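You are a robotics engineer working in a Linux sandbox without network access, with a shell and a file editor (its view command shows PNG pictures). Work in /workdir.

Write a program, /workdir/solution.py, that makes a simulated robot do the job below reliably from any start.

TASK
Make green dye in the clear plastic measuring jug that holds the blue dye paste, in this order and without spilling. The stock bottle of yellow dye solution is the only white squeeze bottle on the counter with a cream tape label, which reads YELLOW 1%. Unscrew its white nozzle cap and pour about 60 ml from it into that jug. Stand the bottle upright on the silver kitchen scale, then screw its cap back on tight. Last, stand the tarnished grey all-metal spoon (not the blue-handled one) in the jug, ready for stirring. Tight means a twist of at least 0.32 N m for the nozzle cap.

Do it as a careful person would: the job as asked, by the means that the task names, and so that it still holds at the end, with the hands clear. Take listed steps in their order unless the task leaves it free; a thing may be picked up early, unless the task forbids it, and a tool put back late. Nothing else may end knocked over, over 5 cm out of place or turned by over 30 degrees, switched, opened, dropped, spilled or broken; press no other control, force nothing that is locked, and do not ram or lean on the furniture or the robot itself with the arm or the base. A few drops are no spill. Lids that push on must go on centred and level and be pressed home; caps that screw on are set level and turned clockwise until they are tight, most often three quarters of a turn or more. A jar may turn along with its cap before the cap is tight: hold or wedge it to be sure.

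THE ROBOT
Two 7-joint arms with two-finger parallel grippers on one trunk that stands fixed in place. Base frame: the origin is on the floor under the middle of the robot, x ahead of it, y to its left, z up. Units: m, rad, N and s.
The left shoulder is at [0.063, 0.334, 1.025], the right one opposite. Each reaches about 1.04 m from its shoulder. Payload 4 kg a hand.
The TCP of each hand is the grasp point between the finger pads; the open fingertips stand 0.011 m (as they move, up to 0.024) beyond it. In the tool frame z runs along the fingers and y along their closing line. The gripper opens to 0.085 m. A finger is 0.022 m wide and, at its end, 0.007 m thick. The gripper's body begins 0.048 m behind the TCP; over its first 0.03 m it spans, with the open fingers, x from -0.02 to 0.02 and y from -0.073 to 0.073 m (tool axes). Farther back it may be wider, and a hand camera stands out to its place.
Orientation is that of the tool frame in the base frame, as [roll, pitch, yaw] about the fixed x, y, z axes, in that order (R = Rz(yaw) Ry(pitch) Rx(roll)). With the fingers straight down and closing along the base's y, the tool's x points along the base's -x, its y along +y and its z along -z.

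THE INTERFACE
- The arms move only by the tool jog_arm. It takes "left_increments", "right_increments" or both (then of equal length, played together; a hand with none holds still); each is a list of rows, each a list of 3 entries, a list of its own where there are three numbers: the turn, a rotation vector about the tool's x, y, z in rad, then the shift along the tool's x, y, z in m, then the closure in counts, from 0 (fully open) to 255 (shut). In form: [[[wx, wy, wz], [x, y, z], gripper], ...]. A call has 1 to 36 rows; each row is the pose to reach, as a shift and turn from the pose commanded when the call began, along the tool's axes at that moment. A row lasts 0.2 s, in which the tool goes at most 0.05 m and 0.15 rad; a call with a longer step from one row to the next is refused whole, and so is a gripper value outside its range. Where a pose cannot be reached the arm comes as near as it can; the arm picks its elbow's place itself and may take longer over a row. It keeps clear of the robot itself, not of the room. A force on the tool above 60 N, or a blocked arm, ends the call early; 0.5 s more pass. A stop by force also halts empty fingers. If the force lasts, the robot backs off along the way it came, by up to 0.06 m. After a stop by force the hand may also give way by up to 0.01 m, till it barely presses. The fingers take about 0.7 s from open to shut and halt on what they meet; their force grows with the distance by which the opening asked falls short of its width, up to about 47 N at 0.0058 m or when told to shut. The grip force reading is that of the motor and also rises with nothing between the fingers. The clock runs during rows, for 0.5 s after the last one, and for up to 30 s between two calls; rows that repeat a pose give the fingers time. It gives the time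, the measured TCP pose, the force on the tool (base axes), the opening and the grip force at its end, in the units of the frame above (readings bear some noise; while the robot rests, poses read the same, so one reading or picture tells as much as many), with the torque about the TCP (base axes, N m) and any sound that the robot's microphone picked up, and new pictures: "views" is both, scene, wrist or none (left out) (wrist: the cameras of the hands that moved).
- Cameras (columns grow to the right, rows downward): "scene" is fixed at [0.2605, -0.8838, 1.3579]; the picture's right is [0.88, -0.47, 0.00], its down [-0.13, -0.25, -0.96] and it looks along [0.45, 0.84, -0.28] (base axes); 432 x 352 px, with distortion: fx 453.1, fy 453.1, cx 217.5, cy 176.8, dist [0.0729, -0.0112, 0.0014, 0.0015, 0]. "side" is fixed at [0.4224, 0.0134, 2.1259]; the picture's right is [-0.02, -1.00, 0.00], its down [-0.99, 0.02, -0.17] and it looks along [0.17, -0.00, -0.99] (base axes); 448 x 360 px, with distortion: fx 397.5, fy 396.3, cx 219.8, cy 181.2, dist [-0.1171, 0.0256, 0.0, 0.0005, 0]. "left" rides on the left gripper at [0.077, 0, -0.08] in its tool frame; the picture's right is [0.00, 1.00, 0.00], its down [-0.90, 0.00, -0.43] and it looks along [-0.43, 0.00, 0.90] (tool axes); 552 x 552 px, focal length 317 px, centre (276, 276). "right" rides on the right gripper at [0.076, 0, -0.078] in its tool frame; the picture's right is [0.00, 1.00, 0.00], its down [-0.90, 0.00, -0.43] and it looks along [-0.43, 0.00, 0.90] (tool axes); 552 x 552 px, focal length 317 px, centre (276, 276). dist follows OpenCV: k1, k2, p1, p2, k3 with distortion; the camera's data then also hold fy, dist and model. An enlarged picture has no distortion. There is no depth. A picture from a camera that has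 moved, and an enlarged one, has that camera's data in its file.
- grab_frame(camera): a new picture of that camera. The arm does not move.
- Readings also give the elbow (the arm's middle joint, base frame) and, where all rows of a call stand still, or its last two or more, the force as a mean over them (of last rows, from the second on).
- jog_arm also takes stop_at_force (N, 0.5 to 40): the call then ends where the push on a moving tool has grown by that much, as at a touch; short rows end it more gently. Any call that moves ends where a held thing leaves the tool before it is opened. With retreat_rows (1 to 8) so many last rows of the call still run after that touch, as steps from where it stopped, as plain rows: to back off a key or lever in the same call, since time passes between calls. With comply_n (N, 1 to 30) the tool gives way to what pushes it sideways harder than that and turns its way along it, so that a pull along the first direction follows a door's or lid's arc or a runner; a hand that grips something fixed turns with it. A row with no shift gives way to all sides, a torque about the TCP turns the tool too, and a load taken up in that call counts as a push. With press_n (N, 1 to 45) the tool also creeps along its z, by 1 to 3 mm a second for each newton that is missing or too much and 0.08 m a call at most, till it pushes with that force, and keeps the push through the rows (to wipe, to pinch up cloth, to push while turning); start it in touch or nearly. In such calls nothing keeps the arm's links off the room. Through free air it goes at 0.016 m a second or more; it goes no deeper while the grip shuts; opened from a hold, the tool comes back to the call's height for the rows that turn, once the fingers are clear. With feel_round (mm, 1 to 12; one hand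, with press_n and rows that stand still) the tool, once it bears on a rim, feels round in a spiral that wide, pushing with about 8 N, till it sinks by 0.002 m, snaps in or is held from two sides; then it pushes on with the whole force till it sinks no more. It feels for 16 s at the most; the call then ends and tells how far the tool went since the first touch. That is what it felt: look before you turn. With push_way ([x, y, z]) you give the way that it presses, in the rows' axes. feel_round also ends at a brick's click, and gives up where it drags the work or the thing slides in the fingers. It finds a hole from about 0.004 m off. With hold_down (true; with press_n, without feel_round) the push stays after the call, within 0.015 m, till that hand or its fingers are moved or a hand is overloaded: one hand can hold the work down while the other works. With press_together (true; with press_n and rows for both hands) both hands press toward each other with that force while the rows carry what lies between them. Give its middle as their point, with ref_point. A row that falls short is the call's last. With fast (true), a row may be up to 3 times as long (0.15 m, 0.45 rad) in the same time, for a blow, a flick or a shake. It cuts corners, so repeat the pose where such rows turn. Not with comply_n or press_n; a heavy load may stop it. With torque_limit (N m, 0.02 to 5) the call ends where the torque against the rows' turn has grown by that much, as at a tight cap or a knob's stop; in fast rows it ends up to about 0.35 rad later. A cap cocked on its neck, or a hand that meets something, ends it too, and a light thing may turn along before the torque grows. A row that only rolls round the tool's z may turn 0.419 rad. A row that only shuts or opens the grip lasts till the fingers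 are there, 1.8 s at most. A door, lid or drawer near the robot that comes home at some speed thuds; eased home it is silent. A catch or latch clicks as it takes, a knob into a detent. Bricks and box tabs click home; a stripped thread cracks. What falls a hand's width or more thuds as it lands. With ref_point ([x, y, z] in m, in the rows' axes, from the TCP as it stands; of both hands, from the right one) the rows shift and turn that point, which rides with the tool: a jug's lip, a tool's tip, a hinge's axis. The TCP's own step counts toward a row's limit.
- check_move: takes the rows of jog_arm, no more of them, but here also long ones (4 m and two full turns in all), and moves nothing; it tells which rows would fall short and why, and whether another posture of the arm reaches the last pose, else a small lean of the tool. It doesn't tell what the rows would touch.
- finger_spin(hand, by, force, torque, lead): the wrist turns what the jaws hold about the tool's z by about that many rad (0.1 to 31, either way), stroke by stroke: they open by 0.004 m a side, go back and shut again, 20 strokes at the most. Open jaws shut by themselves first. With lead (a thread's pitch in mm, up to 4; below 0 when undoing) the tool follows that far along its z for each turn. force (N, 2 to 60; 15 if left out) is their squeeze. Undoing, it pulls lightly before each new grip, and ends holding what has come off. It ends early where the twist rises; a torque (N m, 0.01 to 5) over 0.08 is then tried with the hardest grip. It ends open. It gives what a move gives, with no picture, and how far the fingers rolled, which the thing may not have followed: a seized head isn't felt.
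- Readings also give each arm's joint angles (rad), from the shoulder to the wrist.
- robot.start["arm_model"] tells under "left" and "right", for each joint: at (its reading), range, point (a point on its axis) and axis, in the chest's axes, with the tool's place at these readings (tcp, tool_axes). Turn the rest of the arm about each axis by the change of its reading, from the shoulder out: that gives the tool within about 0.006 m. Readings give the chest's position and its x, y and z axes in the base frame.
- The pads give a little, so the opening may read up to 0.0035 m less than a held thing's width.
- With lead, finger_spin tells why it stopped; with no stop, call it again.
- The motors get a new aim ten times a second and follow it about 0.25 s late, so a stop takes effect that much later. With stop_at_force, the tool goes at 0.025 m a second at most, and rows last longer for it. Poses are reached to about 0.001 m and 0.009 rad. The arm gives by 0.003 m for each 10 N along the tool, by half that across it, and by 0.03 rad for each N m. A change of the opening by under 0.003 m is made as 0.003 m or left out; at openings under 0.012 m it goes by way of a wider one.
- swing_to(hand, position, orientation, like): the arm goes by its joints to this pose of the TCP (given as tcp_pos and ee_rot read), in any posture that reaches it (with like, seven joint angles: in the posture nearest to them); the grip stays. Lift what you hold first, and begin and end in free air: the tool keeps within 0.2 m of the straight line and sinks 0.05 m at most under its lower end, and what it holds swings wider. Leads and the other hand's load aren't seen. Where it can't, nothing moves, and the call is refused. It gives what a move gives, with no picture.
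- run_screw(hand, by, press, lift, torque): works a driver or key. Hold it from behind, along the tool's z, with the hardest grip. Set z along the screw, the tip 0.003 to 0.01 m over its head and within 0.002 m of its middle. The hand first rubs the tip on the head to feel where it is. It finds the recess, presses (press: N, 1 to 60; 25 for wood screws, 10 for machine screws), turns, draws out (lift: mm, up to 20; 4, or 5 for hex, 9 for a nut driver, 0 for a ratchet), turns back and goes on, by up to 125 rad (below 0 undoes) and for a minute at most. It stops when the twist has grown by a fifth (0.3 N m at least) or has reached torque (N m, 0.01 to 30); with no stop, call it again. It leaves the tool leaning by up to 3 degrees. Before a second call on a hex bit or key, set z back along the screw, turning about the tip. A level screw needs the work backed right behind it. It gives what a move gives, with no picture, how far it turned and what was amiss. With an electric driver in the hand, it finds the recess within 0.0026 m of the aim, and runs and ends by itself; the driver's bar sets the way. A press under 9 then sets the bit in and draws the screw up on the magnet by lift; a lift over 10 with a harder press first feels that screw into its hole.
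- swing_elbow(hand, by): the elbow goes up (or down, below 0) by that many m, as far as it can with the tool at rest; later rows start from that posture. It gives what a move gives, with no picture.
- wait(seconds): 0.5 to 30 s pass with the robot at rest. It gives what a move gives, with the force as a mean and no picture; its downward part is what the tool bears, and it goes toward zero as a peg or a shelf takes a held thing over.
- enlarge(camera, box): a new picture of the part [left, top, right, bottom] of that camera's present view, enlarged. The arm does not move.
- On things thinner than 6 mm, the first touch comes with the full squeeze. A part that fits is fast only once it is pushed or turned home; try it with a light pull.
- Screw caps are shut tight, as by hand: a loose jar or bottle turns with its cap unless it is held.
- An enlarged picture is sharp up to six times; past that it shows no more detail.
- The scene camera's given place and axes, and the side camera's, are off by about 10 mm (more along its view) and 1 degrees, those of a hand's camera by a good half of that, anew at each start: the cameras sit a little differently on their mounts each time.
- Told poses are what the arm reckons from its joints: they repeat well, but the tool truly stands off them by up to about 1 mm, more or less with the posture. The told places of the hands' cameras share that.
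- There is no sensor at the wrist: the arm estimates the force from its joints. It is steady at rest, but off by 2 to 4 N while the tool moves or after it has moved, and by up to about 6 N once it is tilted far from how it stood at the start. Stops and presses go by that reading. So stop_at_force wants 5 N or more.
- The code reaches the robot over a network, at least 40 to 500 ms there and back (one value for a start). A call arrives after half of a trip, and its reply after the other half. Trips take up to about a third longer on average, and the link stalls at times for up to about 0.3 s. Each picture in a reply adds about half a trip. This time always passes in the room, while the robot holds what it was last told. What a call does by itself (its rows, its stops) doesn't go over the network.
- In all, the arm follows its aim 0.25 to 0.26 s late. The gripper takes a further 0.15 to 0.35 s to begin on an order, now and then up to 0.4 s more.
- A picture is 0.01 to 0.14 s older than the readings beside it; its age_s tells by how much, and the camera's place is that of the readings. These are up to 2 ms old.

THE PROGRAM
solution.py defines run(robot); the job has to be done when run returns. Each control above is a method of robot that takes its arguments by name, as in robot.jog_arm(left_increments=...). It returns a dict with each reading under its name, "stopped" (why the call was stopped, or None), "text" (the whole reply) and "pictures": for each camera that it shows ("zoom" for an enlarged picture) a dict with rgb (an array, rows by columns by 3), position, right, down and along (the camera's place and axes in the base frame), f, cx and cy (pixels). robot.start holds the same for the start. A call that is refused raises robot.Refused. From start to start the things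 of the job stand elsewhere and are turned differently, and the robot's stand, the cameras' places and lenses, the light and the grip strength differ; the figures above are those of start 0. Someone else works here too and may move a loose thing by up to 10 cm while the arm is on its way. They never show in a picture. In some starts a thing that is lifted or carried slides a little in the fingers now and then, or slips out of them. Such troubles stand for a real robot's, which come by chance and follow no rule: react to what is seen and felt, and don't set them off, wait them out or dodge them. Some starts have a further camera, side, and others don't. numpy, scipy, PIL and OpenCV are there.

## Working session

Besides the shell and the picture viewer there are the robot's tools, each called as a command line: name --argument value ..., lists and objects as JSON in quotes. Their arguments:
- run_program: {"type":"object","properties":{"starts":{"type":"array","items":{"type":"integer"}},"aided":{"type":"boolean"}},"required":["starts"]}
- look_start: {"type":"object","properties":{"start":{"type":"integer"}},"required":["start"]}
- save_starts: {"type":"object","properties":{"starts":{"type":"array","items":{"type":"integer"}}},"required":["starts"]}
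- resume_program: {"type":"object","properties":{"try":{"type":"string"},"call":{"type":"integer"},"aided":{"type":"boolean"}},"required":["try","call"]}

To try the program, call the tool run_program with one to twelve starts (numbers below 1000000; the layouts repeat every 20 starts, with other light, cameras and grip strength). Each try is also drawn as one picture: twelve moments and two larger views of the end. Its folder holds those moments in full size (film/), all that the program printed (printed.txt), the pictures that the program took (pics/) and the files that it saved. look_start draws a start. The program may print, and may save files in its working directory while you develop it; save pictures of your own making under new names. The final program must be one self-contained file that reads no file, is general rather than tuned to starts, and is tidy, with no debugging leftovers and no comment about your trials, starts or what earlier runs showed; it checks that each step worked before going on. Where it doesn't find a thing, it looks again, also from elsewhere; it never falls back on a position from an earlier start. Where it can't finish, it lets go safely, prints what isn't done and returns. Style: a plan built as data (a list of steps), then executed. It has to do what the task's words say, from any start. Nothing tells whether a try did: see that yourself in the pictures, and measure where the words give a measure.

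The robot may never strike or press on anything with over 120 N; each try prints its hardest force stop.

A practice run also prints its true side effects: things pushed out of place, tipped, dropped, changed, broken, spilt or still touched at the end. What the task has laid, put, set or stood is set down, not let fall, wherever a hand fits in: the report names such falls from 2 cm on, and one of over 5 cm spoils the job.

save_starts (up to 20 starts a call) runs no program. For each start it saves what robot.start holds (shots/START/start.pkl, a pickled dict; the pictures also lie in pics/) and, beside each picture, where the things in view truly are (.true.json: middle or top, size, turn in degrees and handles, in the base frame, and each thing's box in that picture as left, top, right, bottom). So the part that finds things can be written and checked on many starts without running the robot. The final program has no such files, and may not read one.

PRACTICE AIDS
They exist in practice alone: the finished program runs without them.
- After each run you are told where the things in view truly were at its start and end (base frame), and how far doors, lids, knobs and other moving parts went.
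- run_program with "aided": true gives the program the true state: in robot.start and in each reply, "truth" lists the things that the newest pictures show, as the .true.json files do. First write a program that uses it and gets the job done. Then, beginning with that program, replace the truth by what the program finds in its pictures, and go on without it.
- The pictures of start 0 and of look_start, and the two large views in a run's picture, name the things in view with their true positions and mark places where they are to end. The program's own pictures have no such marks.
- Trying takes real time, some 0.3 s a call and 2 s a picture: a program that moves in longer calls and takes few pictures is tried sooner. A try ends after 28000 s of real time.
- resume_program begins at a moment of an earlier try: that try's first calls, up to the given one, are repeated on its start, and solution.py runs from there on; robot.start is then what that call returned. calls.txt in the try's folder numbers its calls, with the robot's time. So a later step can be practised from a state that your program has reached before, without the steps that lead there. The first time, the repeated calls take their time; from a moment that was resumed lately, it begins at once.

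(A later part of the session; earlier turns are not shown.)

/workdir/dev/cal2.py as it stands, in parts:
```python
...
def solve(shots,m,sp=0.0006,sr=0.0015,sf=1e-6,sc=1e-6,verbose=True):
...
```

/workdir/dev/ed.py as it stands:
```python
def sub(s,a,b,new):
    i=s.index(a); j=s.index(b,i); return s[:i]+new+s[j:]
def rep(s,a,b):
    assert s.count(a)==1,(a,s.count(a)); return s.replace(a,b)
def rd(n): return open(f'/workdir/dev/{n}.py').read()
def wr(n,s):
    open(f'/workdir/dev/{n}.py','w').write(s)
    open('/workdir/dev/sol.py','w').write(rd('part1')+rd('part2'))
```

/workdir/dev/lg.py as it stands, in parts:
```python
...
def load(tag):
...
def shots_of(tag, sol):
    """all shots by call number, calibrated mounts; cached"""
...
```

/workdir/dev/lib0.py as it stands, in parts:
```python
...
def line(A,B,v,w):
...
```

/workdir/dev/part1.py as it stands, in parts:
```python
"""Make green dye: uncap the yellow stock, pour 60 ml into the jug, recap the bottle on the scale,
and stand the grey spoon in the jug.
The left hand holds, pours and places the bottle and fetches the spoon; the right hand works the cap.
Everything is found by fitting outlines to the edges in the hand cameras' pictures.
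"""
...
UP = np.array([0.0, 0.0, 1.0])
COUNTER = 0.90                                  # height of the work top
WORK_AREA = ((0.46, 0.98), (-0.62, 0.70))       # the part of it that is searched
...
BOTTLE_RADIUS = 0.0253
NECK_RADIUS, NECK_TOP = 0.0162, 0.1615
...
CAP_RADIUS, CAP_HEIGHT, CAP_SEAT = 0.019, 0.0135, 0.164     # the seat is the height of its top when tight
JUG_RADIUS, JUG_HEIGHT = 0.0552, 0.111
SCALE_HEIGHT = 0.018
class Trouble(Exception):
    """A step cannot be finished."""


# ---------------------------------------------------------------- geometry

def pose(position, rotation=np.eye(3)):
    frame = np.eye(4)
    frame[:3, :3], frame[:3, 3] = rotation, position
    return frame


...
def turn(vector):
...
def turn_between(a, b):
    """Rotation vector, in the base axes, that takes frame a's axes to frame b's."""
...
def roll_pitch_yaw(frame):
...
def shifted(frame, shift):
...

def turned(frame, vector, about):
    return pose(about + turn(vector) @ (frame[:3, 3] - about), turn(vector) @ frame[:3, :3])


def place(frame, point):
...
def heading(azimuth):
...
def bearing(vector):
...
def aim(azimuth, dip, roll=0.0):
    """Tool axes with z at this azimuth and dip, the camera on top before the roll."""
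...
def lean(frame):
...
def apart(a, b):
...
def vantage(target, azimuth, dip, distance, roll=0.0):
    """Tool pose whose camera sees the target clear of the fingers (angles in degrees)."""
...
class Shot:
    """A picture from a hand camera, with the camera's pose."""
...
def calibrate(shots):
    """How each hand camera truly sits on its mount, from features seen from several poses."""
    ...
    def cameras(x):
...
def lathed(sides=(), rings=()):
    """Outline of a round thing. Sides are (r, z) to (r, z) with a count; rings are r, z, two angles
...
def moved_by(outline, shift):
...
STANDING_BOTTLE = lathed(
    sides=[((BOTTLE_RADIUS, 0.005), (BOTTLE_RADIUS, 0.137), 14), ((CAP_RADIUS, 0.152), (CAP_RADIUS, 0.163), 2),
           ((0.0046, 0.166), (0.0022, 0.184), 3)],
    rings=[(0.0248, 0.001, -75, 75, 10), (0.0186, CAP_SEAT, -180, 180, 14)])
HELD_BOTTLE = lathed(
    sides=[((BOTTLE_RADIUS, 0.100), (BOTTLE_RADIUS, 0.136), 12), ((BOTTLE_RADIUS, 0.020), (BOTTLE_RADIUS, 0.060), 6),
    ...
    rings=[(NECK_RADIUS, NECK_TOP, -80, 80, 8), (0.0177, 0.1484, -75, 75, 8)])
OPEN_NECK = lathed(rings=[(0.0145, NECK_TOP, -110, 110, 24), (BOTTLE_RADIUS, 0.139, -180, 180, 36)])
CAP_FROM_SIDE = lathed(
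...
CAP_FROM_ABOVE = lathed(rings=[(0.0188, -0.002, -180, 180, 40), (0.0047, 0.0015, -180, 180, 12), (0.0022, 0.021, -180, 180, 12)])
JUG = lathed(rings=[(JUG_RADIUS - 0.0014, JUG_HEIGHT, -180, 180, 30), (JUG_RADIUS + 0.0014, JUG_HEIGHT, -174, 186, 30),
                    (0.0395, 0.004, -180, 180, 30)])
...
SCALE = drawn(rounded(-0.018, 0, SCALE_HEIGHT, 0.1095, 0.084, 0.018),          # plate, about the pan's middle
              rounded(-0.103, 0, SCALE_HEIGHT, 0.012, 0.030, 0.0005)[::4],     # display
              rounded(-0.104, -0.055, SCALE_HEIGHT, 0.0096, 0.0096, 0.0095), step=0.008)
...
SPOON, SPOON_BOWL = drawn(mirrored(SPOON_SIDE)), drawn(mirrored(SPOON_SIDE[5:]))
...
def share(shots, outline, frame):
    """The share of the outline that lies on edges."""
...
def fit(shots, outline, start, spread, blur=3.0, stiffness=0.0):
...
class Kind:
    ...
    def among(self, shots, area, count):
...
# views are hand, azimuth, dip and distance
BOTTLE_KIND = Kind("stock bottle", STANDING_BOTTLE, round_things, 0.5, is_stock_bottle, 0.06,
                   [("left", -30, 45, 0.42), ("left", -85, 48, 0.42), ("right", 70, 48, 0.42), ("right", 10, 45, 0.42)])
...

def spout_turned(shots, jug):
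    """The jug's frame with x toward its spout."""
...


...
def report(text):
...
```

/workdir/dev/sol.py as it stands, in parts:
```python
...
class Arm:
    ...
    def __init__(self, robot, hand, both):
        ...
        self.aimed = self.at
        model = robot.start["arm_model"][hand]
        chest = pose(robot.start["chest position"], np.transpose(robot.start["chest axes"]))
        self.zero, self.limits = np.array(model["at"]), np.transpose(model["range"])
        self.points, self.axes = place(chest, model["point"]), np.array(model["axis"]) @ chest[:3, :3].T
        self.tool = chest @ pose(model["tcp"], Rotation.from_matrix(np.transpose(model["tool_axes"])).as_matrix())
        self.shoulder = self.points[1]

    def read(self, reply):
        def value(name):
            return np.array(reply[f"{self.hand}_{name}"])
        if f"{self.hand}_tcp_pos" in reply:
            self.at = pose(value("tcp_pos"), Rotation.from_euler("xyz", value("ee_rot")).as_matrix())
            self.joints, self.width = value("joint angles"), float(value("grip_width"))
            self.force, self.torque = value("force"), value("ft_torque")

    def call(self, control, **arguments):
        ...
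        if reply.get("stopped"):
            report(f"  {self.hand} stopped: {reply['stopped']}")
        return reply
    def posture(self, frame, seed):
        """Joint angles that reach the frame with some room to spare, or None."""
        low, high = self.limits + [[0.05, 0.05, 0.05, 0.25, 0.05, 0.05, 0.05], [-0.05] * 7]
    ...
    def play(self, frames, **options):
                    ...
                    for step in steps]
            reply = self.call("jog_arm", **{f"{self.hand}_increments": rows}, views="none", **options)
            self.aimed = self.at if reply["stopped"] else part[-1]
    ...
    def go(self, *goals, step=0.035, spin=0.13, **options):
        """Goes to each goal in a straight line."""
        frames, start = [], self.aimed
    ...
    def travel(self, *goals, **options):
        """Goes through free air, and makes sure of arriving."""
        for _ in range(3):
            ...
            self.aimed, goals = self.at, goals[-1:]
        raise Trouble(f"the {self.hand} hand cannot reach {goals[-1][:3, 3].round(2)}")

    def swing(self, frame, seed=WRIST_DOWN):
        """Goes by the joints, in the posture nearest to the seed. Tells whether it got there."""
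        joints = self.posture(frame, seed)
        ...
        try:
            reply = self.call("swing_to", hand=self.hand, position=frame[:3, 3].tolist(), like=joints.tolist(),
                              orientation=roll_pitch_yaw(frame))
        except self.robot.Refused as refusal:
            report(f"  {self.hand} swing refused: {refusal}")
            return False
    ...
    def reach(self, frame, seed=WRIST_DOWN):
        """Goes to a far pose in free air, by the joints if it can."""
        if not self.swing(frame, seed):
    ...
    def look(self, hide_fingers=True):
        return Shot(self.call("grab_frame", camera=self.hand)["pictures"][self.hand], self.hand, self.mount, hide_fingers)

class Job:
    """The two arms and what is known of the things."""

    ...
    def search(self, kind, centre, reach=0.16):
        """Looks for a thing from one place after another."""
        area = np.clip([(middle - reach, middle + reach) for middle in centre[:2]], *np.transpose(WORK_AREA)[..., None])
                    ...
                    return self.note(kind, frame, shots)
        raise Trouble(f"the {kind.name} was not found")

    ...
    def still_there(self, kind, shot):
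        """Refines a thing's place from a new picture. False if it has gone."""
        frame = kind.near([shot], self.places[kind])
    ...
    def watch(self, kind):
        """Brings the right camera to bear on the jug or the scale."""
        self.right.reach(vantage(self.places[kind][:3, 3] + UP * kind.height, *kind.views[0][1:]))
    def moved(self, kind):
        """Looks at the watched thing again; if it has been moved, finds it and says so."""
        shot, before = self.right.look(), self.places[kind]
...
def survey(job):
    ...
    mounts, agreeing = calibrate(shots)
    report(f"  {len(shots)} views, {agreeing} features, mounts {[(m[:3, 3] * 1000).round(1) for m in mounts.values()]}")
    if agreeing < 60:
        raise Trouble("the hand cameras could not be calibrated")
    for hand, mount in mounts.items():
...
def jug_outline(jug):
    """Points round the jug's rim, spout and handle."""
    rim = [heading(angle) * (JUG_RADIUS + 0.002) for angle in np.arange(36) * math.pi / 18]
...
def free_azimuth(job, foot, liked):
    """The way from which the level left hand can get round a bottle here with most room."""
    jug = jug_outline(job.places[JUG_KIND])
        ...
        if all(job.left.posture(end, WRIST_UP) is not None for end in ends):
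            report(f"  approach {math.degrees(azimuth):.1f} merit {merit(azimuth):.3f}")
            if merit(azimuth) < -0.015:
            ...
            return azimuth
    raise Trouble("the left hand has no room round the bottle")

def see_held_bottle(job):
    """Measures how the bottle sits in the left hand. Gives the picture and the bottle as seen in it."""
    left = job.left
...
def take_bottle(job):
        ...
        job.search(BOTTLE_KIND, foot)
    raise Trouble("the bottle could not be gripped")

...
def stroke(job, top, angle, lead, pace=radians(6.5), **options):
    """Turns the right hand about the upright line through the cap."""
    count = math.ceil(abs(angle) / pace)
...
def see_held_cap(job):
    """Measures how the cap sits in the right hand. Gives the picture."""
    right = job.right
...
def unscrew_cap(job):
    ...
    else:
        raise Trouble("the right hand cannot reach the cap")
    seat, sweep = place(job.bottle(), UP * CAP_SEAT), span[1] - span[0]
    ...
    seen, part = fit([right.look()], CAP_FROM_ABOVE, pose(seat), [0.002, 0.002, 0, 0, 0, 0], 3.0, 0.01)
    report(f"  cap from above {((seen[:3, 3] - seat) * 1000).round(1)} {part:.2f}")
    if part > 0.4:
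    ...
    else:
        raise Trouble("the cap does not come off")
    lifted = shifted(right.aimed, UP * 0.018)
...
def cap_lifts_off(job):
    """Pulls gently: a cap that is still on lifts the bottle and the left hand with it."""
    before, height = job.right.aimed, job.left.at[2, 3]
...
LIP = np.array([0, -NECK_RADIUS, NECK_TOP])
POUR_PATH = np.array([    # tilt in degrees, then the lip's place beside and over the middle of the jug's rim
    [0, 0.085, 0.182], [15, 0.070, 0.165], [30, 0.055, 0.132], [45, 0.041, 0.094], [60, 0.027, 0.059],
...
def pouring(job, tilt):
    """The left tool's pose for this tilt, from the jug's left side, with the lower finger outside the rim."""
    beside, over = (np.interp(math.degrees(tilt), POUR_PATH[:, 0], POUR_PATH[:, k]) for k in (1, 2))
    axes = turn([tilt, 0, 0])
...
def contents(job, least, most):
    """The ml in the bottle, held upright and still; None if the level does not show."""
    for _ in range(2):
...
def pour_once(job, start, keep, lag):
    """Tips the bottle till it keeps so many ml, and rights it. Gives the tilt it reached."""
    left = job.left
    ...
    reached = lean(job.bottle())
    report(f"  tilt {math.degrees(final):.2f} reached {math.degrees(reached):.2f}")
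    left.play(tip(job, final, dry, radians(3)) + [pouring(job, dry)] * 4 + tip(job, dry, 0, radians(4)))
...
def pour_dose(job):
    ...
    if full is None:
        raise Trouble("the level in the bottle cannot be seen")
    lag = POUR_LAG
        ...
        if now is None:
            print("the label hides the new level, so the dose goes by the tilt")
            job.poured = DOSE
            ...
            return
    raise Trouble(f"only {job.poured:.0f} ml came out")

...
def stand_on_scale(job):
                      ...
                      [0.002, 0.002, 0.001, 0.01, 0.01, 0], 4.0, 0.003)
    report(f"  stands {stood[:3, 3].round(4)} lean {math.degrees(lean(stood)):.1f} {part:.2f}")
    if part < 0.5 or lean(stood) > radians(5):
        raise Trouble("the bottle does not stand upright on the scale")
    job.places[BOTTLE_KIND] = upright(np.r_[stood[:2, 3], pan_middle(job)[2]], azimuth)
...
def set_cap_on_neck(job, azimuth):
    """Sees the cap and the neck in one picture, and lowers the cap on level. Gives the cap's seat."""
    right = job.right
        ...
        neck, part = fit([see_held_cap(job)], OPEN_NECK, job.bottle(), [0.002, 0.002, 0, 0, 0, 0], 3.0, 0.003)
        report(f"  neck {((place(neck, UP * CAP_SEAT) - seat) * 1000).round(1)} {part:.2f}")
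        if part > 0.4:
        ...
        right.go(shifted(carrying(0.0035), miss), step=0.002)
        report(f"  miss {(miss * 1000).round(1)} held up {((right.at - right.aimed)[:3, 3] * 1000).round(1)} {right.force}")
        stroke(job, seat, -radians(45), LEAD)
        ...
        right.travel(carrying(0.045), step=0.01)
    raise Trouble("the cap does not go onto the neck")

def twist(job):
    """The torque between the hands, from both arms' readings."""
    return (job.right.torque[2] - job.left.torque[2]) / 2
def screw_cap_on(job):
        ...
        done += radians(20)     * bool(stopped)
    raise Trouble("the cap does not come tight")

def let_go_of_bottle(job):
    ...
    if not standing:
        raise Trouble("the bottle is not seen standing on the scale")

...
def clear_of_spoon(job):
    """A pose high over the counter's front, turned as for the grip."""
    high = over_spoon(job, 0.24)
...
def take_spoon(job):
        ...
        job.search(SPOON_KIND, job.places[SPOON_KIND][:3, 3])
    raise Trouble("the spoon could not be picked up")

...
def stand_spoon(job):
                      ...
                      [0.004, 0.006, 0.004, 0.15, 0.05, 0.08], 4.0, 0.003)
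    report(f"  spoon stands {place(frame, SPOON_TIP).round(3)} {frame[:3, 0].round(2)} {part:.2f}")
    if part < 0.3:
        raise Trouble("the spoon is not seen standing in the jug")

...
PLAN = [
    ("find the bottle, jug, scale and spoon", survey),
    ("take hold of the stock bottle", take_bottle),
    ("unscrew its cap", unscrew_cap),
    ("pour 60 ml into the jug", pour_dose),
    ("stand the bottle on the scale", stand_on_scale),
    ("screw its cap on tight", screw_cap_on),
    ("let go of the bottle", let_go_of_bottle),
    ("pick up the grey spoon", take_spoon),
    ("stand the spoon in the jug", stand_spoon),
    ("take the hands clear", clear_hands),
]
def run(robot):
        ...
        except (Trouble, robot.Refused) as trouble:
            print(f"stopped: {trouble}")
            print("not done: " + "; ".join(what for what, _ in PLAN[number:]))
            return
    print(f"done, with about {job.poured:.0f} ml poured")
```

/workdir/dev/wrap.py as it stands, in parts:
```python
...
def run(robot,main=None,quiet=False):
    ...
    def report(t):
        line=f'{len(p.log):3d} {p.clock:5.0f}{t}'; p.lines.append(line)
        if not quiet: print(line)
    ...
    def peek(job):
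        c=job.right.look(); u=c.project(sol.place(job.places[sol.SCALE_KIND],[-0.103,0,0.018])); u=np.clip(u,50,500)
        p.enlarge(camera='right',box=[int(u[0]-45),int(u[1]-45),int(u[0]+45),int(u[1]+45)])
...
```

```bash
cd /workdir/dev && cp part1.py part1_v16.py && cp part2.py part2_v16.py && cat > part2.py <<'EOF'

# ---------------------------------------------------------------- the arms

OPEN, SHUT = 0, 255
WRIST_DOWN = [0, 0.2, 0, 1.6, 0, 0.9, 0]        # postures to start the search for joint angles from
WRIST_UP = [0.8, 0.6, 0, 1.8, -0.5, -0.8, 0.3]
WIDTHS = {"bottle": (0.044, 0.056), "cap": (0.033, 0.042), "spoon": (0.005, 0.022)}


class Arm:
    """One arm: its readings, the pose it was last told, what it holds, and its kinematics."""

    def __init__(self, robot, hand, both):
        self.robot, self.hand, self.both = robot, hand, both
        self.mount, self.grip = np.eye(4), OPEN
        self.load, self.held = None, None       # the name of what it holds, and its frame in the tool's
        self.sight_error = 0.0                  # how much too high the camera sees that thing
        self.read(robot.start)
        self.aimed = self.at
        model = robot.start["arm_model"][hand]
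        chest = pose(robot.start["chest position"], np.transpose(robot.start["chest axes"]))
        self.zero, self.limits = np.array(model["at"]), np.transpose(model["range"])
        self.points, self.axes = place(chest, model["point"]), np.array(model["axis"]) @ chest[:3, :3].T
        self.tool = chest @ pose(model["tcp"], Rotation.from_matrix(np.transpose(model["tool_axes"])).as_matrix())
        self.shoulder = self.points[1]

    def read(self, reply):
        def value(name):
            return np.array(reply[f"{self.hand}_{name}"])
        if f"{self.hand}_tcp_pos" in reply:
            self.at = pose(value("tcp_pos"), Rotation.from_euler("xyz", value("ee_rot")).as_matrix())
            self.width, self.squeeze, self.torque = value("grip_width"), value("finger_force"), value("ft_torque")

    def call(self, control, goal=None, **arguments):
        """Calls the robot, takes in both arms' readings, and notices a thing that has slipped."""
        reply = getattr(self.robot, control)(**arguments)
        if goal is not None:
            self.aimed = goal
        for arm in self.both:
            arm.read(reply)
            if reply.get("stopped"):
                arm.aimed = arm.at
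        report(reply.get("stopped") and f"  {self.hand} stopped: {reply['stopped']}")
        for arm in self.both:
            if arm.load and not arm.grips(*WIDTHS[arm.load]):
                raise arm.slip()
        return reply

    def grips(self, least, most):
        return least < self.width < most and self.squeeze > 15

    def slip(self):
        thing, self.load = self.load, None
        return Slipped(thing)

    def posture(self, frame, seed):
        """Joint angles that reach the frame with some room to spare, or None."""
        low, high = self.limits + [[0.05, 0.05, 0.05, 0.25, 0.05, 0.05, 0.05], [-0.05] * 7]
        joints = np.clip(np.array(seed, float), low, high)
        for _ in range(80):
            moved, lines = np.eye(4), []
            for point, axis, change in zip(self.points, self.axes, joints - self.zero):
                lines.append((place(moved, point), moved[:3, :3] @ axis))
                spin = cv2.Rodrigues(axis * change)[0]
                moved = moved @ pose(point - spin @ point, spin)
            tool = moved @ self.tool
            error = np.r_[frame[:3, 3] - tool[:3, 3], 0.3 * turn_between(tool, frame)]
            if np.linalg.norm(error) < 2e-4:
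                return joints
            points, axes = np.transpose(lines, (1, 0, 2))
            slope = np.c_[np.cross(axes, tool[:3, 3] - points), 0.3 * axes].T
            for _ in range(2):
                change = slope.T @ np.linalg.solve(slope @ slope.T + 1e-4 * np.eye(6), error)
                slope[:, ((joints <= low) & (change < 0)) | ((joints >= high) & (change > 0))] = 0
            joints = np.clip(joints + change * min(1, 0.3 / (abs(change).max() + 1e-9)), low, high)
        return None

    def play(self, frames, **limit):
        """Goes through the frames, a row each. Tells whether the given force or torque limit ended it."""
        for first in range(0, len(frames), 36):
            part = frames[first:first + 36]
            steps = [np.linalg.inv(self.aimed) @ frame for frame in part]
            rows = [[Rotation.from_matrix(step[:3, :3]).as_rotvec().tolist(), step[:3, 3].tolist(), self.grip]
                    for step in steps]
            reply = self.call("jog_arm", part[-1], **{f"{self.hand}_increments": rows}, views="none", **limit)
            if reply["stopped"] and limit:
                return True
            if reply["stopped"]:
                raise self.slip() if self.load else Trouble(reply["stopped"])
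        return False

    def go(self, *goals, step=0.035, spin=0.13, **limit):
        """Goes to each goal in a straight line."""
        frames, start = [], self.aimed
        for goal in goals:
            shift, rotation = goal[:3, 3] - start[:3, 3], turn_between(start, goal)
            count = max(1, math.ceil(np.linalg.norm(shift) / step), math.ceil(np.linalg.norm(rotation) / spin))
            frames += [pose(start[:3, 3] + shift * k / count, turn(rotation * k / count) @ start[:3, :3])
                       for k in range(1, count + 1)]
            start = goal
        return self.play(frames, **limit)

    def travel(self, *goals, **pace):
        """Goes through free air, and makes sure of arriving."""
        for _ in range(3):
            self.go(*goals, **pace)
            if apart(self.at, goals[-1]) < 0.003 and np.linalg.norm(turn_between(self.at, goals[-1])) < 0.02:
                return
            report(f"  {self.hand} missed by {apart(self.at, goals[-1]):.4f} {np.linalg.norm(turn_between(self.at, goals[-1])):.3f}")
            self.aimed, goals = self.at, goals[-1:]
        raise Trouble(f"the {self.hand} hand cannot reach {goals[-1][:3, 3].round(2)}")

    def swing(self, frame, seed=WRIST_DOWN):
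        """Goes by the joints, in the posture nearest to the seed. Tells whether it got there."""
        joints = self.posture(frame, seed)
        if joints is None:
            return False
        try:
            return not self.call("swing_to", frame, hand=self.hand, position=frame[:3, 3].tolist(),
                                 orientation=roll_pitch_yaw(frame), like=joints.tolist())["stopped"]
        except self.robot.Refused:
            report(f"  {self.hand} swing refused")
            return False

    def reach(self, frame, seed=WRIST_DOWN):
        """Goes to a far pose in free air, by the joints if it can."""
        if not self.swing(frame, seed):
            self.travel(frame)

    def grasp(self, thing, held):
        self.grip, self.load, self.held = SHUT, thing, held
        self.play([self.aimed])

    def release(self, grip):
        self.grip, self.load = grip, None
        self.play([self.aimed])

    def thing(self):
        """The frame of what it holds."""
        return self.at @ self.held

    def carrying(self, frame):
        """The tool's pose that puts what it holds at this frame."""
        return frame @ np.linalg.inv(self.held)

    def gauge(self, see):
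        """Looks at a thing just gripped at a known height, and so learns the camera's error in height."""
        height, self.sight_error = self.thing()[2, 3], 0.0
        seen = see()
        self.sight_error = self.thing()[2, 3] - height
        self.held = self.held @ pose(-UP * self.sight_error)
        return seen

    def rest(self, seconds):
        self.call("wait", seconds=seconds)

    def look(self, hide_fingers=True):
        picture = self.call("grab_frame", camera=self.hand)["pictures"][self.hand]
        return Shot(picture, self.hand, self.mount, hide_fingers)


class Job:
    """The two arms and what is known of the things."""

    def __init__(self, robot):
        arms = []
        arms += [Arm(robot, hand, arms) for hand in ("left", "right")]
        self.left, self.right = arms
        self.arms = {"left": self.left, "right": self.right}
        self.places = {}                # each thing's frame where it last stood or lay
        self.bottle_in_view = None      # the gripped, standing bottle in the left camera's frame
        self.screwed = THREAD           # how far the cap is turned onto the neck
        self.full = None                # the ml in the bottle before pouring
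        self.poured = 0.0

    def search(self, kind, centre, reach=0.16):
        """Looks for a thing from one place after another."""
        area = np.clip([(middle - reach, middle + reach) for middle in centre[:2]], *np.transpose(WORK_AREA)[..., None])
        shots = []
        for hand, *view in kind.views:
            if self.arms[hand].swing(vantage([*centre[:2], COUNTER + kind.height], *view)):
                shots.append(self.arms[hand].look())
                if self.found(kind, shots, area, 8):
                    return
        raise Trouble(f"the {kind.name} was not found")

    def found(self, kind, shots, area, count):
        frame = kind.among(shots, area, count)
        if frame is not None:
            self.places[kind.name] = spout_turned(shots, frame) if kind is JUG_KIND else frame
            report(f"  {kind.name} at {frame[:2, 3].round(4)} {math.degrees(bearing(self.places[kind.name][:3, 0])):.0f}")
        return frame is not None

    def still_there(self, kind, shot):
        """Refines a thing's place from a new picture. False if it has gone."""
        frame = kind.near([shot], self.places[kind.name])
        if frame is not None:
            self.places[kind.name] = frame
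        return frame is not None

    def watch(self, kind):
        """Brings the right camera to bear on the jug or the scale."""
        self.right.reach(vantage(self.places[kind.name][:3, 3] + UP * kind.height, *kind.views[0][1:]))

    def moved(self, kind):
        """Looks at the watched thing again; if it has been moved, finds it and says so."""
        shot, before = self.right.look(), self.places[kind.name]
        area = [(middle - 0.14, middle + 0.14) for middle in before[:2, 3]]
        if not self.still_there(kind, shot) and not self.found(kind, [shot], area, 4):
            self.search(kind, before[:3, 3])
        return apart(before, self.places[kind.name]) > 0.004


# ---------------------------------------------------------------- survey

SURVEY = [    # hand, target, azimuth, dip, distance, roll
    ("right", (0.68, -0.22, 0.94), 72, 52, 0.43, 0),
    ("right", (0.68, -0.22, 0.94), 40, 52, 0.45, -45),
    ("left", (0.68, -0.08, 0.94), -15, 45, 0.48, 0),
    ("left", (0.68, -0.08, 0.94), -35, 72, 0.38, 0),
    ("left", (0.68, -0.10, 0.94), -85, 50, 0.45, 0),
    ("left", (0.68, -0.08, 0.94), -55, 52, 0.45, 45),
    ("left", (0.62, 0.40, 0.90), -25, 68, 0.40, 0),
    ("right", (0.68, -0.22, 0.94), -35, 65, 0.40, 0),
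    ("right", (0.68, -0.22, 0.94), 0, 45, 0.48, 0),
    ("right", (0.68, -0.26, 0.94), 25, 70, 0.38, 0),
]
ZONES = {BOTTLE_KIND: (0.70, -0.16), JUG_KIND: (0.62, -0.02), SCALE_KIND: (0.70, -0.35), SPOON_KIND: (0.62, 0.40)}


def survey(job):
    shots = [job.arms[hand].look() for hand, *view in SURVEY if job.arms[hand].swing(vantage(*view))]
    mounts, agreeing = calibrate(shots)
    report(f"  {len(shots)} views, {agreeing} features, mounts {[(m[:3, 3] * 1000).round(1) for m in mounts.values()]}")
    if agreeing < 60:
        raise Trouble("the hand cameras could not be calibrated")
    for hand, mount in mounts.items():
        job.arms[hand].mount = mount
    for kind, centre in ZONES.items():
        if not job.found(kind, shots, WORK_AREA, 16 if kind is BOTTLE_KIND else 6):
            job.search(kind, centre, 0.35)


# ---------------------------------------------------------------- the bottle in the left hand

GRIP_HEIGHT = 0.086
BOTTLE_IN_HAND = pose([-GRIP_HEIGHT, 0, 0.003], [[0, 0, 1], [0, -1, 0], [1, 0, 0]])     # its x runs along the fingers
CARRY_HEIGHT = COUNTER + 0.16       # of the bottle's foot, well over the jug's rim


def upright(foot, azimuth):
    return pose(foot, turn(UP * azimuth))


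def around_bottle(foot, azimuth, back=0.0):
    return upright(foot - heading(azimuth) * back, azimuth) @ np.linalg.inv(BOTTLE_IN_HAND)


def jug_outline(jug):
    """Points round the jug's rim, spout and handle."""
    rim = [heading(angle) * (JUG_RADIUS + 0.002) for angle in np.arange(36) * math.pi / 18]
    return place(jug, rim + [[0.067, 0, 0], [-0.075, 0, 0], [-0.092, 0.01, 0], [-0.092, -0.01, 0]])


def free_azimuth(job, foot, liked):
    """The way from which the level left hand can get round a bottle here with most room."""
    jug = jug_outline(job.places["jug"])
    scale = place(job.places["scale"], SCALE(None)[0][0]) if foot[2] < COUNTER + 0.01 else np.zeros((1, 3))

    def room(azimuth, points, behind, half_width):
        back, side = -(points - foot) @ heading(azimuth), abs((points - foot) @ heading(azimuth + math.pi / 2))
        beside = (back > behind[0]) & (back < behind[-1])
        return np.min(side - np.interp(back, behind, half_width), where=beside, initial=0.03)

    def merit(azimuth):
        hand = room(azimuth, jug, [-0.04, -0.02, 0.01, 0.045, 0.22, 0.45], [0.035, 0.054, 0.057, 0.074, 0.074, 0.055])
        return min(hand, 0.015 + room(azimuth, scale, [0.08, 0.27], [0.02, 0.02])) - 0.015 * abs(azimuth - liked)

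    for azimuth in sorted(np.radians(np.arange(-75, 46, 2.5)), key=merit, reverse=True):
        ends = around_bottle(foot, azimuth), around_bottle(foot + UP * 0.15, azimuth, 0.10)
        if merit(azimuth) > -0.015 and all(job.left.posture(end, WRIST_UP) is not None for end in ends):
            report(f"  approach {math.degrees(azimuth):.1f} merit {merit(azimuth):.3f}")
            return azimuth
    raise Trouble("the left hand has no room round the bottle")


def see_held_bottle(job):
    """Measures how the bottle sits in the left hand. Gives the picture and the bottle as seen in it."""
    left, grip = job.left, pose(UP * GRIP_HEIGHT)
    for doubt in (1.0, 3.0):
        shot = left.look(hide_fingers=False)
        seen, part = fit([shot], moved_by(HELD_BOTTLE, -grip[:3, 3]), left.thing() @ grip,
                         np.multiply([0.0015, 0.001, 0.002, 0.008, 0.02, 0], doubt), 4.0 * doubt ** 0.5, 0.003)
        change = np.linalg.inv(left.at @ BOTTLE_IN_HAND @ grip) @ seen
        seen = seen @ np.linalg.inv(grip)
        report(f"  held bottle {(change[:3, 3] * 1000).round(1)} {np.degrees(turn_between(np.eye(4), change)).round(1)} {part:.2f} {share([shot], SHOULDER, seen):.2f}")
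        if part > 0.5 and share([shot], SHOULDER, seen) > 0.4:
            swung = turn_between(np.eye(4), change) * [0, 1, 0]      # the flat pads let it swing one way only
            change = pose(change[:3, 3] - UP * left.sight_error, turn(swung))
            left.held = BOTTLE_IN_HAND @ grip @ change @ np.linalg.inv(grip)
            return shot, seen
    raise left.slip()


def close_on_bottle(job, azimuth):
    left, foot = job.left, job.places["bottle"][:3, 3]
    job.places["bottle"] = upright(foot, azimuth)
    left.go(around_bottle(foot, azimuth), step=0.012)
    left.grasp("bottle", BOTTLE_IN_HAND)
    shot, seen = left.gauge(lambda: see_held_bottle(job))
    job.bottle_in_view = np.linalg.inv(shot.pose) @ seen


def withdraw_left(job):
    back = backed(job.left.aimed, 0.09)
    job.left.travel(back, at_height(back, max(back[2, 3], COUNTER + 0.26)), step=0.025)


def take_bottle(job):
    left, kind = job.left, BOTTLE_KIND if job.screwed > 0 else OPEN_BOTTLE_KIND
    for _ in range(4):
        foot = job.places["bottle"][:3, 3]
        azimuth = free_azimuth(job, foot, radians(-10))
        job.watch(SCALE_KIND)
        left.reach(around_bottle(foot + UP * 0.15, azimuth, 0.10), WRIST_UP)
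        for back in (0.10, 0.05):
            left.travel(around_bottle(job.places["bottle"][:3, 3], azimuth, back), step=0.015 + back / 6)
            if not job.still_there(kind, left.look()):
                break
        else:
            close_on_bottle(job, azimuth)
            return
        withdraw_left(job)
        job.search(kind, foot)
    raise Trouble("the bottle could not be gripped")


def carry_bottle(job, goal):
    """Lifts the bottle and takes it across till it hangs over the goal, checking the hold after each leg."""
    left = job.left
    for stage in (upright(left.thing()[:3, 3], bearing(left.thing()[:3, 0])), goal):
        left.travel(left.carrying(at_height(stage, CARRY_HEIGHT)), step=0.02, spin=0.08)
        see_held_bottle(job)


def put_bottle_back(job):
    """Stands the bottle where it last stood, by touch, however it hangs in the fingers, and lets go."""
    left = job.left
    home = job.places["bottle"] @ np.linalg.inv(BOTTLE_IN_HAND)
    left.load = None
    if left.grips(0.025, 0.056) and apart(left.at, home) > 0.008:
        if apart(at_height(left.at, 0), at_height(home, 0)) > 0.015:
            high = at_height(left.aimed, COUNTER + 0.30)
            left.travel(high, pose(high[:3, 3], home[:3, :3]), at_height(home, high[2, 3]), step=0.02, spin=0.08)
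        left.go(home, step=0.005, stop_at_force=10)
    left.release(OPEN)
    withdraw_left(job)


# ---------------------------------------------------------------- the cap in the right hand

CAP_DIP = radians(60)
CAP_IN_HAND = 0.0123        # the cap's top lies this far beyond the TCP
CAP_RELEASE = 90
LEAD = 0.0039               # rise of the cap in a turn
THREAD = radians(450)       # its turn from loose to tight
TIGHT = 0.6                 # N m, well over the 0.32 asked, as the arm only estimates it


def around_cap(top, azimuth):
    axes = aim(azimuth, CAP_DIP)
    return pose(top - CAP_IN_HAND * axes[:, 2], axes)


def stroke_span(job):
    """Azimuths between which the right hand can swing round the held bottle's cap, or None."""
    top = place(job.left.thing(), UP * CAP_SEAT)
    middle = bearing(top - job.right.shoulder)
    for half in np.radians([48, 40, 30]):
        span = (middle - half, middle + half)
        ends = [backed(around_cap(top + UP * 0.03, azimuth), back) for azimuth in span for back in (0, 0.08)]
        if all(job.right.posture(end, WRIST_DOWN) is not None for end in ends):
            return span
    return None


def stroke(job, seat, angle, lead, pace=radians(6.5), **limit):
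    """Turns the right hand about the upright line through the cap."""
    count = math.ceil(abs(angle) / pace)
    return job.right.play([shifted(turned(job.right.aimed, UP * part, seat), UP * lead * part / math.tau)
                           for part in np.arange(1, count + 1) * angle / count], **limit)


def see_held_cap(job):
    """Measures how the cap sits in the right hand. Gives the picture."""
    right = job.right
    for doubt in (1.0, 2.5):
        shot = right.look(hide_fingers=False)
        seen, part = fit([shot], CAP_FROM_ABOVE, right.thing(), np.multiply([0.002, 0.002, 0.002, 0.05, 0.05, 0], doubt),
                         4.0 * doubt ** 0.5, 0.01)
        report(f"  held cap {((np.linalg.inv(right.thing()) @ seen)[:3, 3] * 1000).round(1)} {np.degrees(turn_between(right.thing(), seen)).round(1)} {part:.2f}")
        if part > 0.55:
            right.held = np.linalg.inv(right.at) @ seen @ pose(-UP * right.sight_error)
            break
    return shot


def grip_cap(job, seat, azimuth):
    top = seat + UP * LEAD * np.clip(THREAD - job.screwed, 0, THREAD + 1) / math.tau
    job.right.go(around_cap(top, azimuth), step=0.012)
    job.right.grasp("cap", np.linalg.inv(around_cap(top, azimuth)) @ upright(top, azimuth))


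def leave_cap(job):
    """Lets go of the cap and takes the right hand up and away."""
    job.right.release(CAP_RELEASE)
    lifted = shifted(job.right.aimed, UP * 0.025)
    job.right.travel(lifted, backed(lifted, 0.09), step=0.02)


def cap_lifts_off(job):
    """Pulls gently: a cap that is still on lifts the bottle and the left hand with it."""
    left, right = job.left, job.right
    right.gauge(lambda: see_held_cap(job))
    before, height = right.aimed, left.at[2, 3]
    right.go(shifted(before, UP * 0.007), step=0.002)
    report(f"  pull lifts the left hand by {(left.at[2, 3] - height) * 1000:.1f}")
    if left.at[2, 3] - height < 0.001:
        return True
    right.go(before, step=0.003)
    return False


def bring_within_reach(job):
    """Draws the bottle nearer until the right hand can work its cap. Gives the span of the strokes."""
    left = job.left
    for _ in range(4):
        span = stroke_span(job)
        if span:
            return span
        nearer = backed(left.aimed, 0.03)
        left.travel(shifted(left.aimed, UP * 0.004), shifted(nearer, UP * 0.004), nearer, step=0.008)
        job.places["bottle"] = nearer @ BOTTLE_IN_HAND
        see_held_bottle(job)
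    raise Trouble("the right hand cannot reach the cap")


def unscrew_cap(job):
    right, (first, last) = job.right, bring_within_reach(job)
    seat = place(job.left.thing(), UP * CAP_SEAT)
    right.reach(backed(around_cap(seat + UP * 0.03, first), 0.08))
    right.grip = CAP_RELEASE
    right.travel(around_cap(seat + UP * 0.03, first), step=0.02)
    seen, part = fit([right.look()], CAP_FROM_ABOVE, pose(seat), [0.002, 0.002, 0, 0, 0, 0], 3.0, 0.01)
    report(f"  cap from above {((seen[:3, 3] - seat) * 1000).round(1)} {part:.2f}")
    if part > 0.4:
        seat = (seat + seen[:3, 3]) / 2
    while job.screwed > -2 * math.tau:
        grip_cap(job, seat, first)
        stroke(job, seat, last - first, LEAD)
        job.screwed -= last - first
        if job.screwed < 0 and cap_lifts_off(job):
            job.screwed = 0.0
            lifted = shifted(right.aimed, UP * 0.018)
            right.travel(lifted, backed(lifted, 0.08), step=0.012)
            return
        right.release(CAP_RELEASE)
        stroke(job, seat, first - last, 0, pace=radians(8))
    raise Trouble("the cap does not come off")


def see_cap_gap(job):
    shot = job.left.look(hide_fingers=False)
    return cap_gap(shot, shot.pose @ job.bottle_in_view)


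def find_cap_again(job):
    leave_cap(job)
    if job.left.load != "bottle" or see_cap_gap(job) is None:
        raise Trouble("the cap has fallen")


# ---------------------------------------------------------------- pouring

DOSE = 60.0
LIP = np.array([0, -NECK_RADIUS, NECK_TOP])
POUR_PATH = np.array([    # tilt in degrees, then the lip's place beside and over the middle of the jug's rim
    [0, 0.085, 0.182], [15, 0.070, 0.165], [30, 0.055, 0.132], [45, 0.041, 0.094], [60, 0.027, 0.059],
    [72, 0.015, 0.040], [80, 0.011, 0.031], [90, 0.010, 0.024]])


def pouring(job, tilt):
    """The left tool's pose for this tilt, from the jug's left side, with the lower finger outside the rim.
    A bottle that has slid down in the fingers is held that much higher."""
    beside, over = (np.interp(math.degrees(tilt), POUR_PATH[:, 0], POUR_PATH[:, k]) for k in (1, 2))
    axes, over = turn([tilt, 0, 0]), over + max(0.0, slide(job))
    return job.left.carrying(pose(job.places["jug"][:3, 3] + [-0.010, beside, JUG_HEIGHT + over] - axes @ LIP, axes))


def slide(job):
    return np.linalg.inv(job.left.held)[2, 3] - GRIP_HEIGHT


def tip(job, start, end, pace):
    count = math.ceil(abs(end - start) / pace) + 1
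    return [pouring(job, tilt) for tilt in np.linspace(start, end, count)[1:]]


def contents(job, least, most):
    """The ml in the bottle, held upright and still; None if the level does not show."""
    for _ in range(2):
        job.left.rest(2.0)
        volume = seen_volume(*see_held_bottle(job), least, most)
        if volume is not None:
            return volume
    return None


def pour_once(job, start, keep, lag):
    """Tips the bottle till it keeps so many ml, and rights it. Gives the tilt it reached."""
    left = job.left
    dry, final = tilt_that_keeps(start) - radians(12), tilt_that_keeps(keep) + lag
    left.play(tip(job, 0, dry, radians(4)))
    for _ in range(3):
        see_held_bottle(job)
        if not job.moved(JUG_KIND):
            break
        left.travel(shifted(left.aimed, UP * 0.07), shifted(pouring(job, dry), UP * 0.07), step=0.015)
        left.travel(pouring(job, dry), step=0.015)
    left.go(pouring(job, dry), step=0.005, spin=0.03)
    left.play(tip(job, dry, final, radians(1.2)) + [pouring(job, final)] * 18)
    reached = lean(left.thing())
    report(f"  tilt {math.degrees(final):.2f} reached {math.degrees(reached):.2f}")
    left.play(tip(job, final, dry, radians(3)) + [pouring(job, dry)] * 4 + tip(job, dry, 0, radians(4)))
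    return reached


def pour_dose(job):
    left = job.left
    job.watch(SCALE_KIND)
    carry_bottle(job, pouring(job, 0) @ left.held)
    if slide(job) > 0.012:
        raise left.slip()
    job.watch(JUG_KIND)
    if job.moved(JUG_KIND):
        carry_bottle(job, pouring(job, 0) @ left.held)
    left.travel(pouring(job, 0), step=0.02)
    job.full = job.full or contents(job, 100, 210)
    if job.full is None:
        raise Trouble("the level in the bottle cannot be seen")
    now, lag = job.full, POUR_LAG
    for _ in range(3):
        reached = pour_once(job, now, job.full - DOSE, lag)
        now = contents(job, job.full - DOSE - 20, now + 4)
        if now is None:
            print("the label hides the new level, so the dose goes by the tilt")
            job.poured = DOSE
            return
        job.poured = job.full - now
        lag = min(reached - tilt_that_keeps(now), lag + radians(2))
        report(f"  full {job.full:.1f} now {now:.1f} poured {job.poured:.1f} lag {math.degrees(lag):.2f}")
        if job.poured > DOSE - 7:
            return
    raise Trouble(f"only {job.poured:.0f} ml came out")


# ---------------------------------------------------------------- on the scale

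def pan_middle(job):
    return place(job.places["scale"], [-0.008, 0, SCALE_HEIGHT])


def stand_on_scale(job):
    left = job.left
    job.watch(SCALE_KIND)
    job.moved(SCALE_KIND)
    for _ in range(4):
        goal = upright(pan_middle(job), free_azimuth(job, pan_middle(job), radians(-40)))
        carry_bottle(job, goal)
        if not job.moved(SCALE_KIND):
            break
    for height, step in ((0.016, 0.015), (0.003, 0.003)):
        left.go(left.carrying(shifted(goal, UP * height)), step=step, spin=0.04)
        see_held_bottle(job)
    left.go(left.carrying(shifted(goal, -UP * 0.0008)), step=0.001, spin=0.04)
    left.release(40)
    left.rest(1.5)
    stood, part = fit([left.look(hide_fingers=False)], HELD_BOTTLE, goal, [0.002, 0.002, 0.001, 0.01, 0.01, 0], 4.0, 0.003)
    report(f"  stands {stood[:3, 3].round(4)} lean {math.degrees(lean(stood)):.1f} {part:.2f}")
    if part < 0.5 or lean(stood) > radians(5):
        raise Trouble("the bottle does not stand upright on the scale")
    job.places["bottle"] = pose([*stood[:2, 3], goal[2, 3]], goal[:3, :3])
    close_on_bottle(job, bearing(goal[:3, 0]))


def set_cap_on_neck(job, azimuth):
    """Sees the cap and the neck in one picture, and lowers the cap on level. Gives the cap's seat."""
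    left, right = job.left, job.right

    def over_neck(height):
        return right.carrying(upright(seat + UP * height, azimuth))

    seat = place(left.thing(), UP * CAP_SEAT)
    right.reach(backed(over_neck(0.03), 0.08))
    for _ in range(3):
        right.travel(shifted(over_neck(0.045), -0.046 * heading(azimuth)), step=0.015)
        neck, part = fit([see_held_cap(job)], OPEN_NECK, left.thing(), [0.003, 0.003, 0, 0, 0, 0], 4.0, 0.003)
        report(f"  neck {((place(neck, UP * CAP_SEAT) - seat) * 1000).round(1)} {part:.2f}")
        if part > 0.4:
            seat = place(neck, UP * CAP_SEAT)
        right.travel(over_neck(0.045), over_neck(0.016), step=0.01)
        miss = (right.aimed[:3, 3] - right.at[:3, 3]) * [1, 1, 0]
        right.go(shifted(over_neck(0.0030), miss), step=0.002)
        report(f"  miss {(miss * 1000).round(1)} held up {((right.at - right.aimed)[:3, 3] * 1000).round(1)}")
        stroke(job, seat, -radians(45), LEAD)
        gap = see_cap_gap(job)
        report(f"  held up {((right.at - right.aimed)[:3, 3] * 1000).round(1)}")
        if gap is not None and gap < 0.0085:
            job.screwed = radians(45)
            return seat
        stroke(job, seat, radians(45), LEAD)
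        right.travel(over_neck(0.045), step=0.01)
    raise Trouble("the cap does not go onto the neck")


def twist(job):
    """The torque between the hands, from both arms' readings."""
    return (job.right.torque[2] - job.left.torque[2]) / 2


def tightening_stroke(job, seat, end):
    """Turns the cap clockwise up to this azimuth. Tells whether it has come up firmly against its seat."""
    right = job.right
    start, slack = bearing(right.aimed[:3, 2]), twist(job)
    pace = radians(6.5 if job.screwed + start - end < THREAD - radians(40) else 3)
    stopped = stroke(job, seat, end - start, LEAD, pace, torque_limit=TIGHT)
    job.screwed += start - bearing(right.at[:3, 2])
    report(f"  turned {math.degrees(job.screwed):.0f} twist {twist(job) - slack:.2f} slack {slack:.2f}")
    if stopped:
        return stroke(job, seat, -radians(12), 0, radians(1.5), torque_limit=TIGHT)
    return job.screwed > THREAD + radians(45) and twist(job) - slack > 0.45     # the bottle turns in the left hand


def screw_cap_on(job):
    right, (first, last) = job.right, bring_within_reach(job)
    seat = set_cap_on_neck(job, last)
    for _ in range(math.ceil((THREAD + math.tau) / (last - first)) + 1):
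        if tightening_stroke(job, seat, first) and job.screwed > THREAD / 2:
            gap = see_cap_gap(job)
            if gap is not None and gap < 0.0015:
                leave_cap(job)
                return
        right.release(CAP_RELEASE)
        stroke(job, seat, last - bearing(right.aimed[:3, 2]), 0, pace=radians(8))
        grip_cap(job, seat + UP * 0.0005, last)
    raise Trouble("the cap does not come tight")


def let_go_of_bottle(job):
    left = job.left
    job.watch(SCALE_KIND)
    left.release(OPEN)
    left.travel(backed(left.aimed, 0.06), step=0.015)
    standing = job.still_there(BOTTLE_KIND, left.look())
    left.travel(shifted(backed(left.aimed, 0.02), UP * 0.16))
    if not standing:
        raise Trouble("the bottle is not seen standing on the scale")


# ---------------------------------------------------------------- the spoon

SPOON_GRIP = np.array([-0.062, 0, 0.0233])      # the TCP in the spoon's frame, the fingertips on the counter
SPOON_TIP = np.array([0.094, 0, 0.002])
SPOON_IN_HAND = np.linalg.inv(pose(SPOON_GRIP, aim(math.pi, math.pi / 2)))
SPOON_LEAN, SPOON_AZIMUTH = radians(31), radians(-30)
SPOON_RELEASE = 150


def over_spoon(job, height):
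    return shifted(job.places["spoon"] @ np.linalg.inv(SPOON_IN_HAND), UP * height)


def clear_of_spoon(job):
    """A pose high over the counter's front, turned as for the grip."""
    high = over_spoon(job, 0.24)
    return shifted(high, [min(0.0, 0.48 - high[0, 3]), 0, 0])


def see_held_spoon(job):
    """Measures how the spoon sits in the left hand, with both cameras."""
    left, grip = job.left, pose([SPOON_GRIP[0], 0, 0.003])
    shots = [left.look(hide_fingers=False), job.right.look()]
    fits = [fit(shots, moved_by(SPOON, -grip[:3, 3]), left.thing() @ grip,
                np.multiply([0.004, 0.001, 0.002, 0.05, 0.06, 0.02], doubt), 4.0 * doubt ** 0.5, 0.003) for doubt in (1.0, 2.5)]
    seen, part = max(fits, key=lambda pair: pair[1])
    report(f"  held spoon {((np.linalg.inv(left.at @ SPOON_IN_HAND @ grip) @ seen)[:3, 3] * 1000).round(1)} {np.degrees(turn_between(np.eye(4), np.linalg.inv(left.at @ SPOON_IN_HAND @ grip) @ seen)).round(1)} {fits[0][1]:.2f} {fits[1][1]:.2f} width {left.width}")
    if part > 0.4:
        left.held = np.linalg.inv(left.at) @ seen @ np.linalg.inv(grip)


def find_spoon_again(job):
    left = job.left
    if left.grips(*WIDTHS["spoon"]):
        left.reach(clear_of_spoon(job))
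        left.travel(over_spoon(job, 0.10), over_spoon(job, 0.03))
        left.go(over_spoon(job, 0.002), step=0.004)
    left.release(SPOON_RELEASE)
    left.travel(at_height(left.aimed, max(left.aimed[2, 3], COUNTER + 0.20)))
    job.search(SPOON_KIND, job.places["spoon"][:3, 3], 0.25)


def take_spoon(job):
    left = job.left
    for _ in range(4):
        left.reach(clear_of_spoon(job))
        left.grip = 110
        for height in (0.10, 0.03):
            left.travel(over_spoon(job, height))
            if not job.still_there(SPOON_KIND, left.look(hide_fingers=False)):
                break
        else:
            left.grip = SPOON_RELEASE
            left.go(over_spoon(job, 0.012), step=0.006)
            left.go(over_spoon(job, 0.0), step=0.003)
            left.grasp("spoon", SPOON_IN_HAND)
            left.go(over_spoon(job, 0.02), step=0.005)
            left.travel(over_spoon(job, 0.10), clear_of_spoon(job), step=0.025)
            return
        find_spoon_again(job)
    raise Trouble("the spoon could not be picked up")


def spoon_in_jug(job, height):
    """The spoon's frame, leaning toward the jug's far side, with its tip this high over the counter."""
    axes = aim(SPOON_AZIMUTH, SPOON_LEAN) @ SPOON_IN_HAND[:3, :3]
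    tip_place = job.places["jug"][:3, 3] - heading(SPOON_AZIMUTH) * 0.026 + UP * height
    return pose(tip_place - axes @ SPOON_TIP, axes)


def stand_spoon(job):
    left = job.left
    job.watch(JUG_KIND)
    job.moved(JUG_KIND)
    left.reach(shifted(left.carrying(spoon_in_jug(job, JUG_HEIGHT + 0.05)), [-0.08, 0.12, 0]))
    for _ in range(4):
        left.travel(left.carrying(spoon_in_jug(job, JUG_HEIGHT + 0.04)), step=0.025)
        if not job.moved(JUG_KIND):
            break
    for height, step in ((0.06, 0.015), (0.015, 0.01), (0.005, 0.002)):
        see_held_spoon(job)
        left.go(left.carrying(spoon_in_jug(job, height)), step=step, spin=0.04)
    left.release(SPOON_RELEASE)
    left.travel(backed(left.aimed, 0.10), step=0.015)
    leaning = turned(spoon_in_jug(job, 0.004), heading(SPOON_AZIMUTH + math.pi / 2) * radians(8), job.places["jug"][:3, 3] - heading(SPOON_AZIMUTH) * 0.026)
    frame, part = fit([left.look(hide_fingers=False), job.right.look()], SPOON, leaning,
                      [0.006, 0.008, 0.006, 0.15, 0.06, 0.10], 5.0, 0.003)
    report(f"  spoon stands {place(frame, SPOON_TIP).round(3)} {frame[:3, 0].round(2)} {part:.2f}")
    if part < 0.3:
        raise Trouble("the spoon is not seen standing in the jug")


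# ---------------------------------------------------------------- letting go

def clear_hands(job):
    for arm in (job.left, job.right):
        arm.release(OPEN)
        arm.travel(shifted(arm.aimed, [-0.03, 0, max(0.0, COUNTER + 0.30 - arm.aimed[2, 3])]))


def free_right_from_bottle(job):
    right = job.right
    if "bottle" in job.places and apart(right.at, shifted(job.places["bottle"], UP * CAP_SEAT)) < 0.03:
        leave_cap(job)


def free_left(job):
    left = job.left
    if left.load == "spoon":
        find_spoon_again(job)
    elif left.grips(0.025, 0.056) or left.at[2, 3] < COUNTER + 0.15 and abs(left.at[2, 2]) < 0.3:
        put_bottle_back(job)


def lay_cap_down(job):
    """Sets a cap that is still in the hand on the scale's plate, beside the bottle's place."""
    right = job.right
    if right.load == "cap":
        top = place(job.places["scale"], [-0.045, -0.05, SCALE_HEIGHT + CAP_HEIGHT])
        goal = right.carrying(upright(top, radians(45)))
        right.reach(backed(goal, 0.22))
        right.travel(backed(goal, 0.02), step=0.02)
        right.go(goal, step=0.003, stop_at_force=8)
        right.release(CAP_RELEASE)
        right.travel(backed(right.aimed, 0.22), step=0.02)


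# ---------------------------------------------------------------- the plan

PLAN = [
    ("find the bottle, jug, scale and spoon", survey),
    ("take hold of the stock bottle", take_bottle),
    ("unscrew its cap", unscrew_cap),
    ("pour 60 ml into the jug", pour_dose),
    ("stand the bottle on the scale", stand_on_scale),
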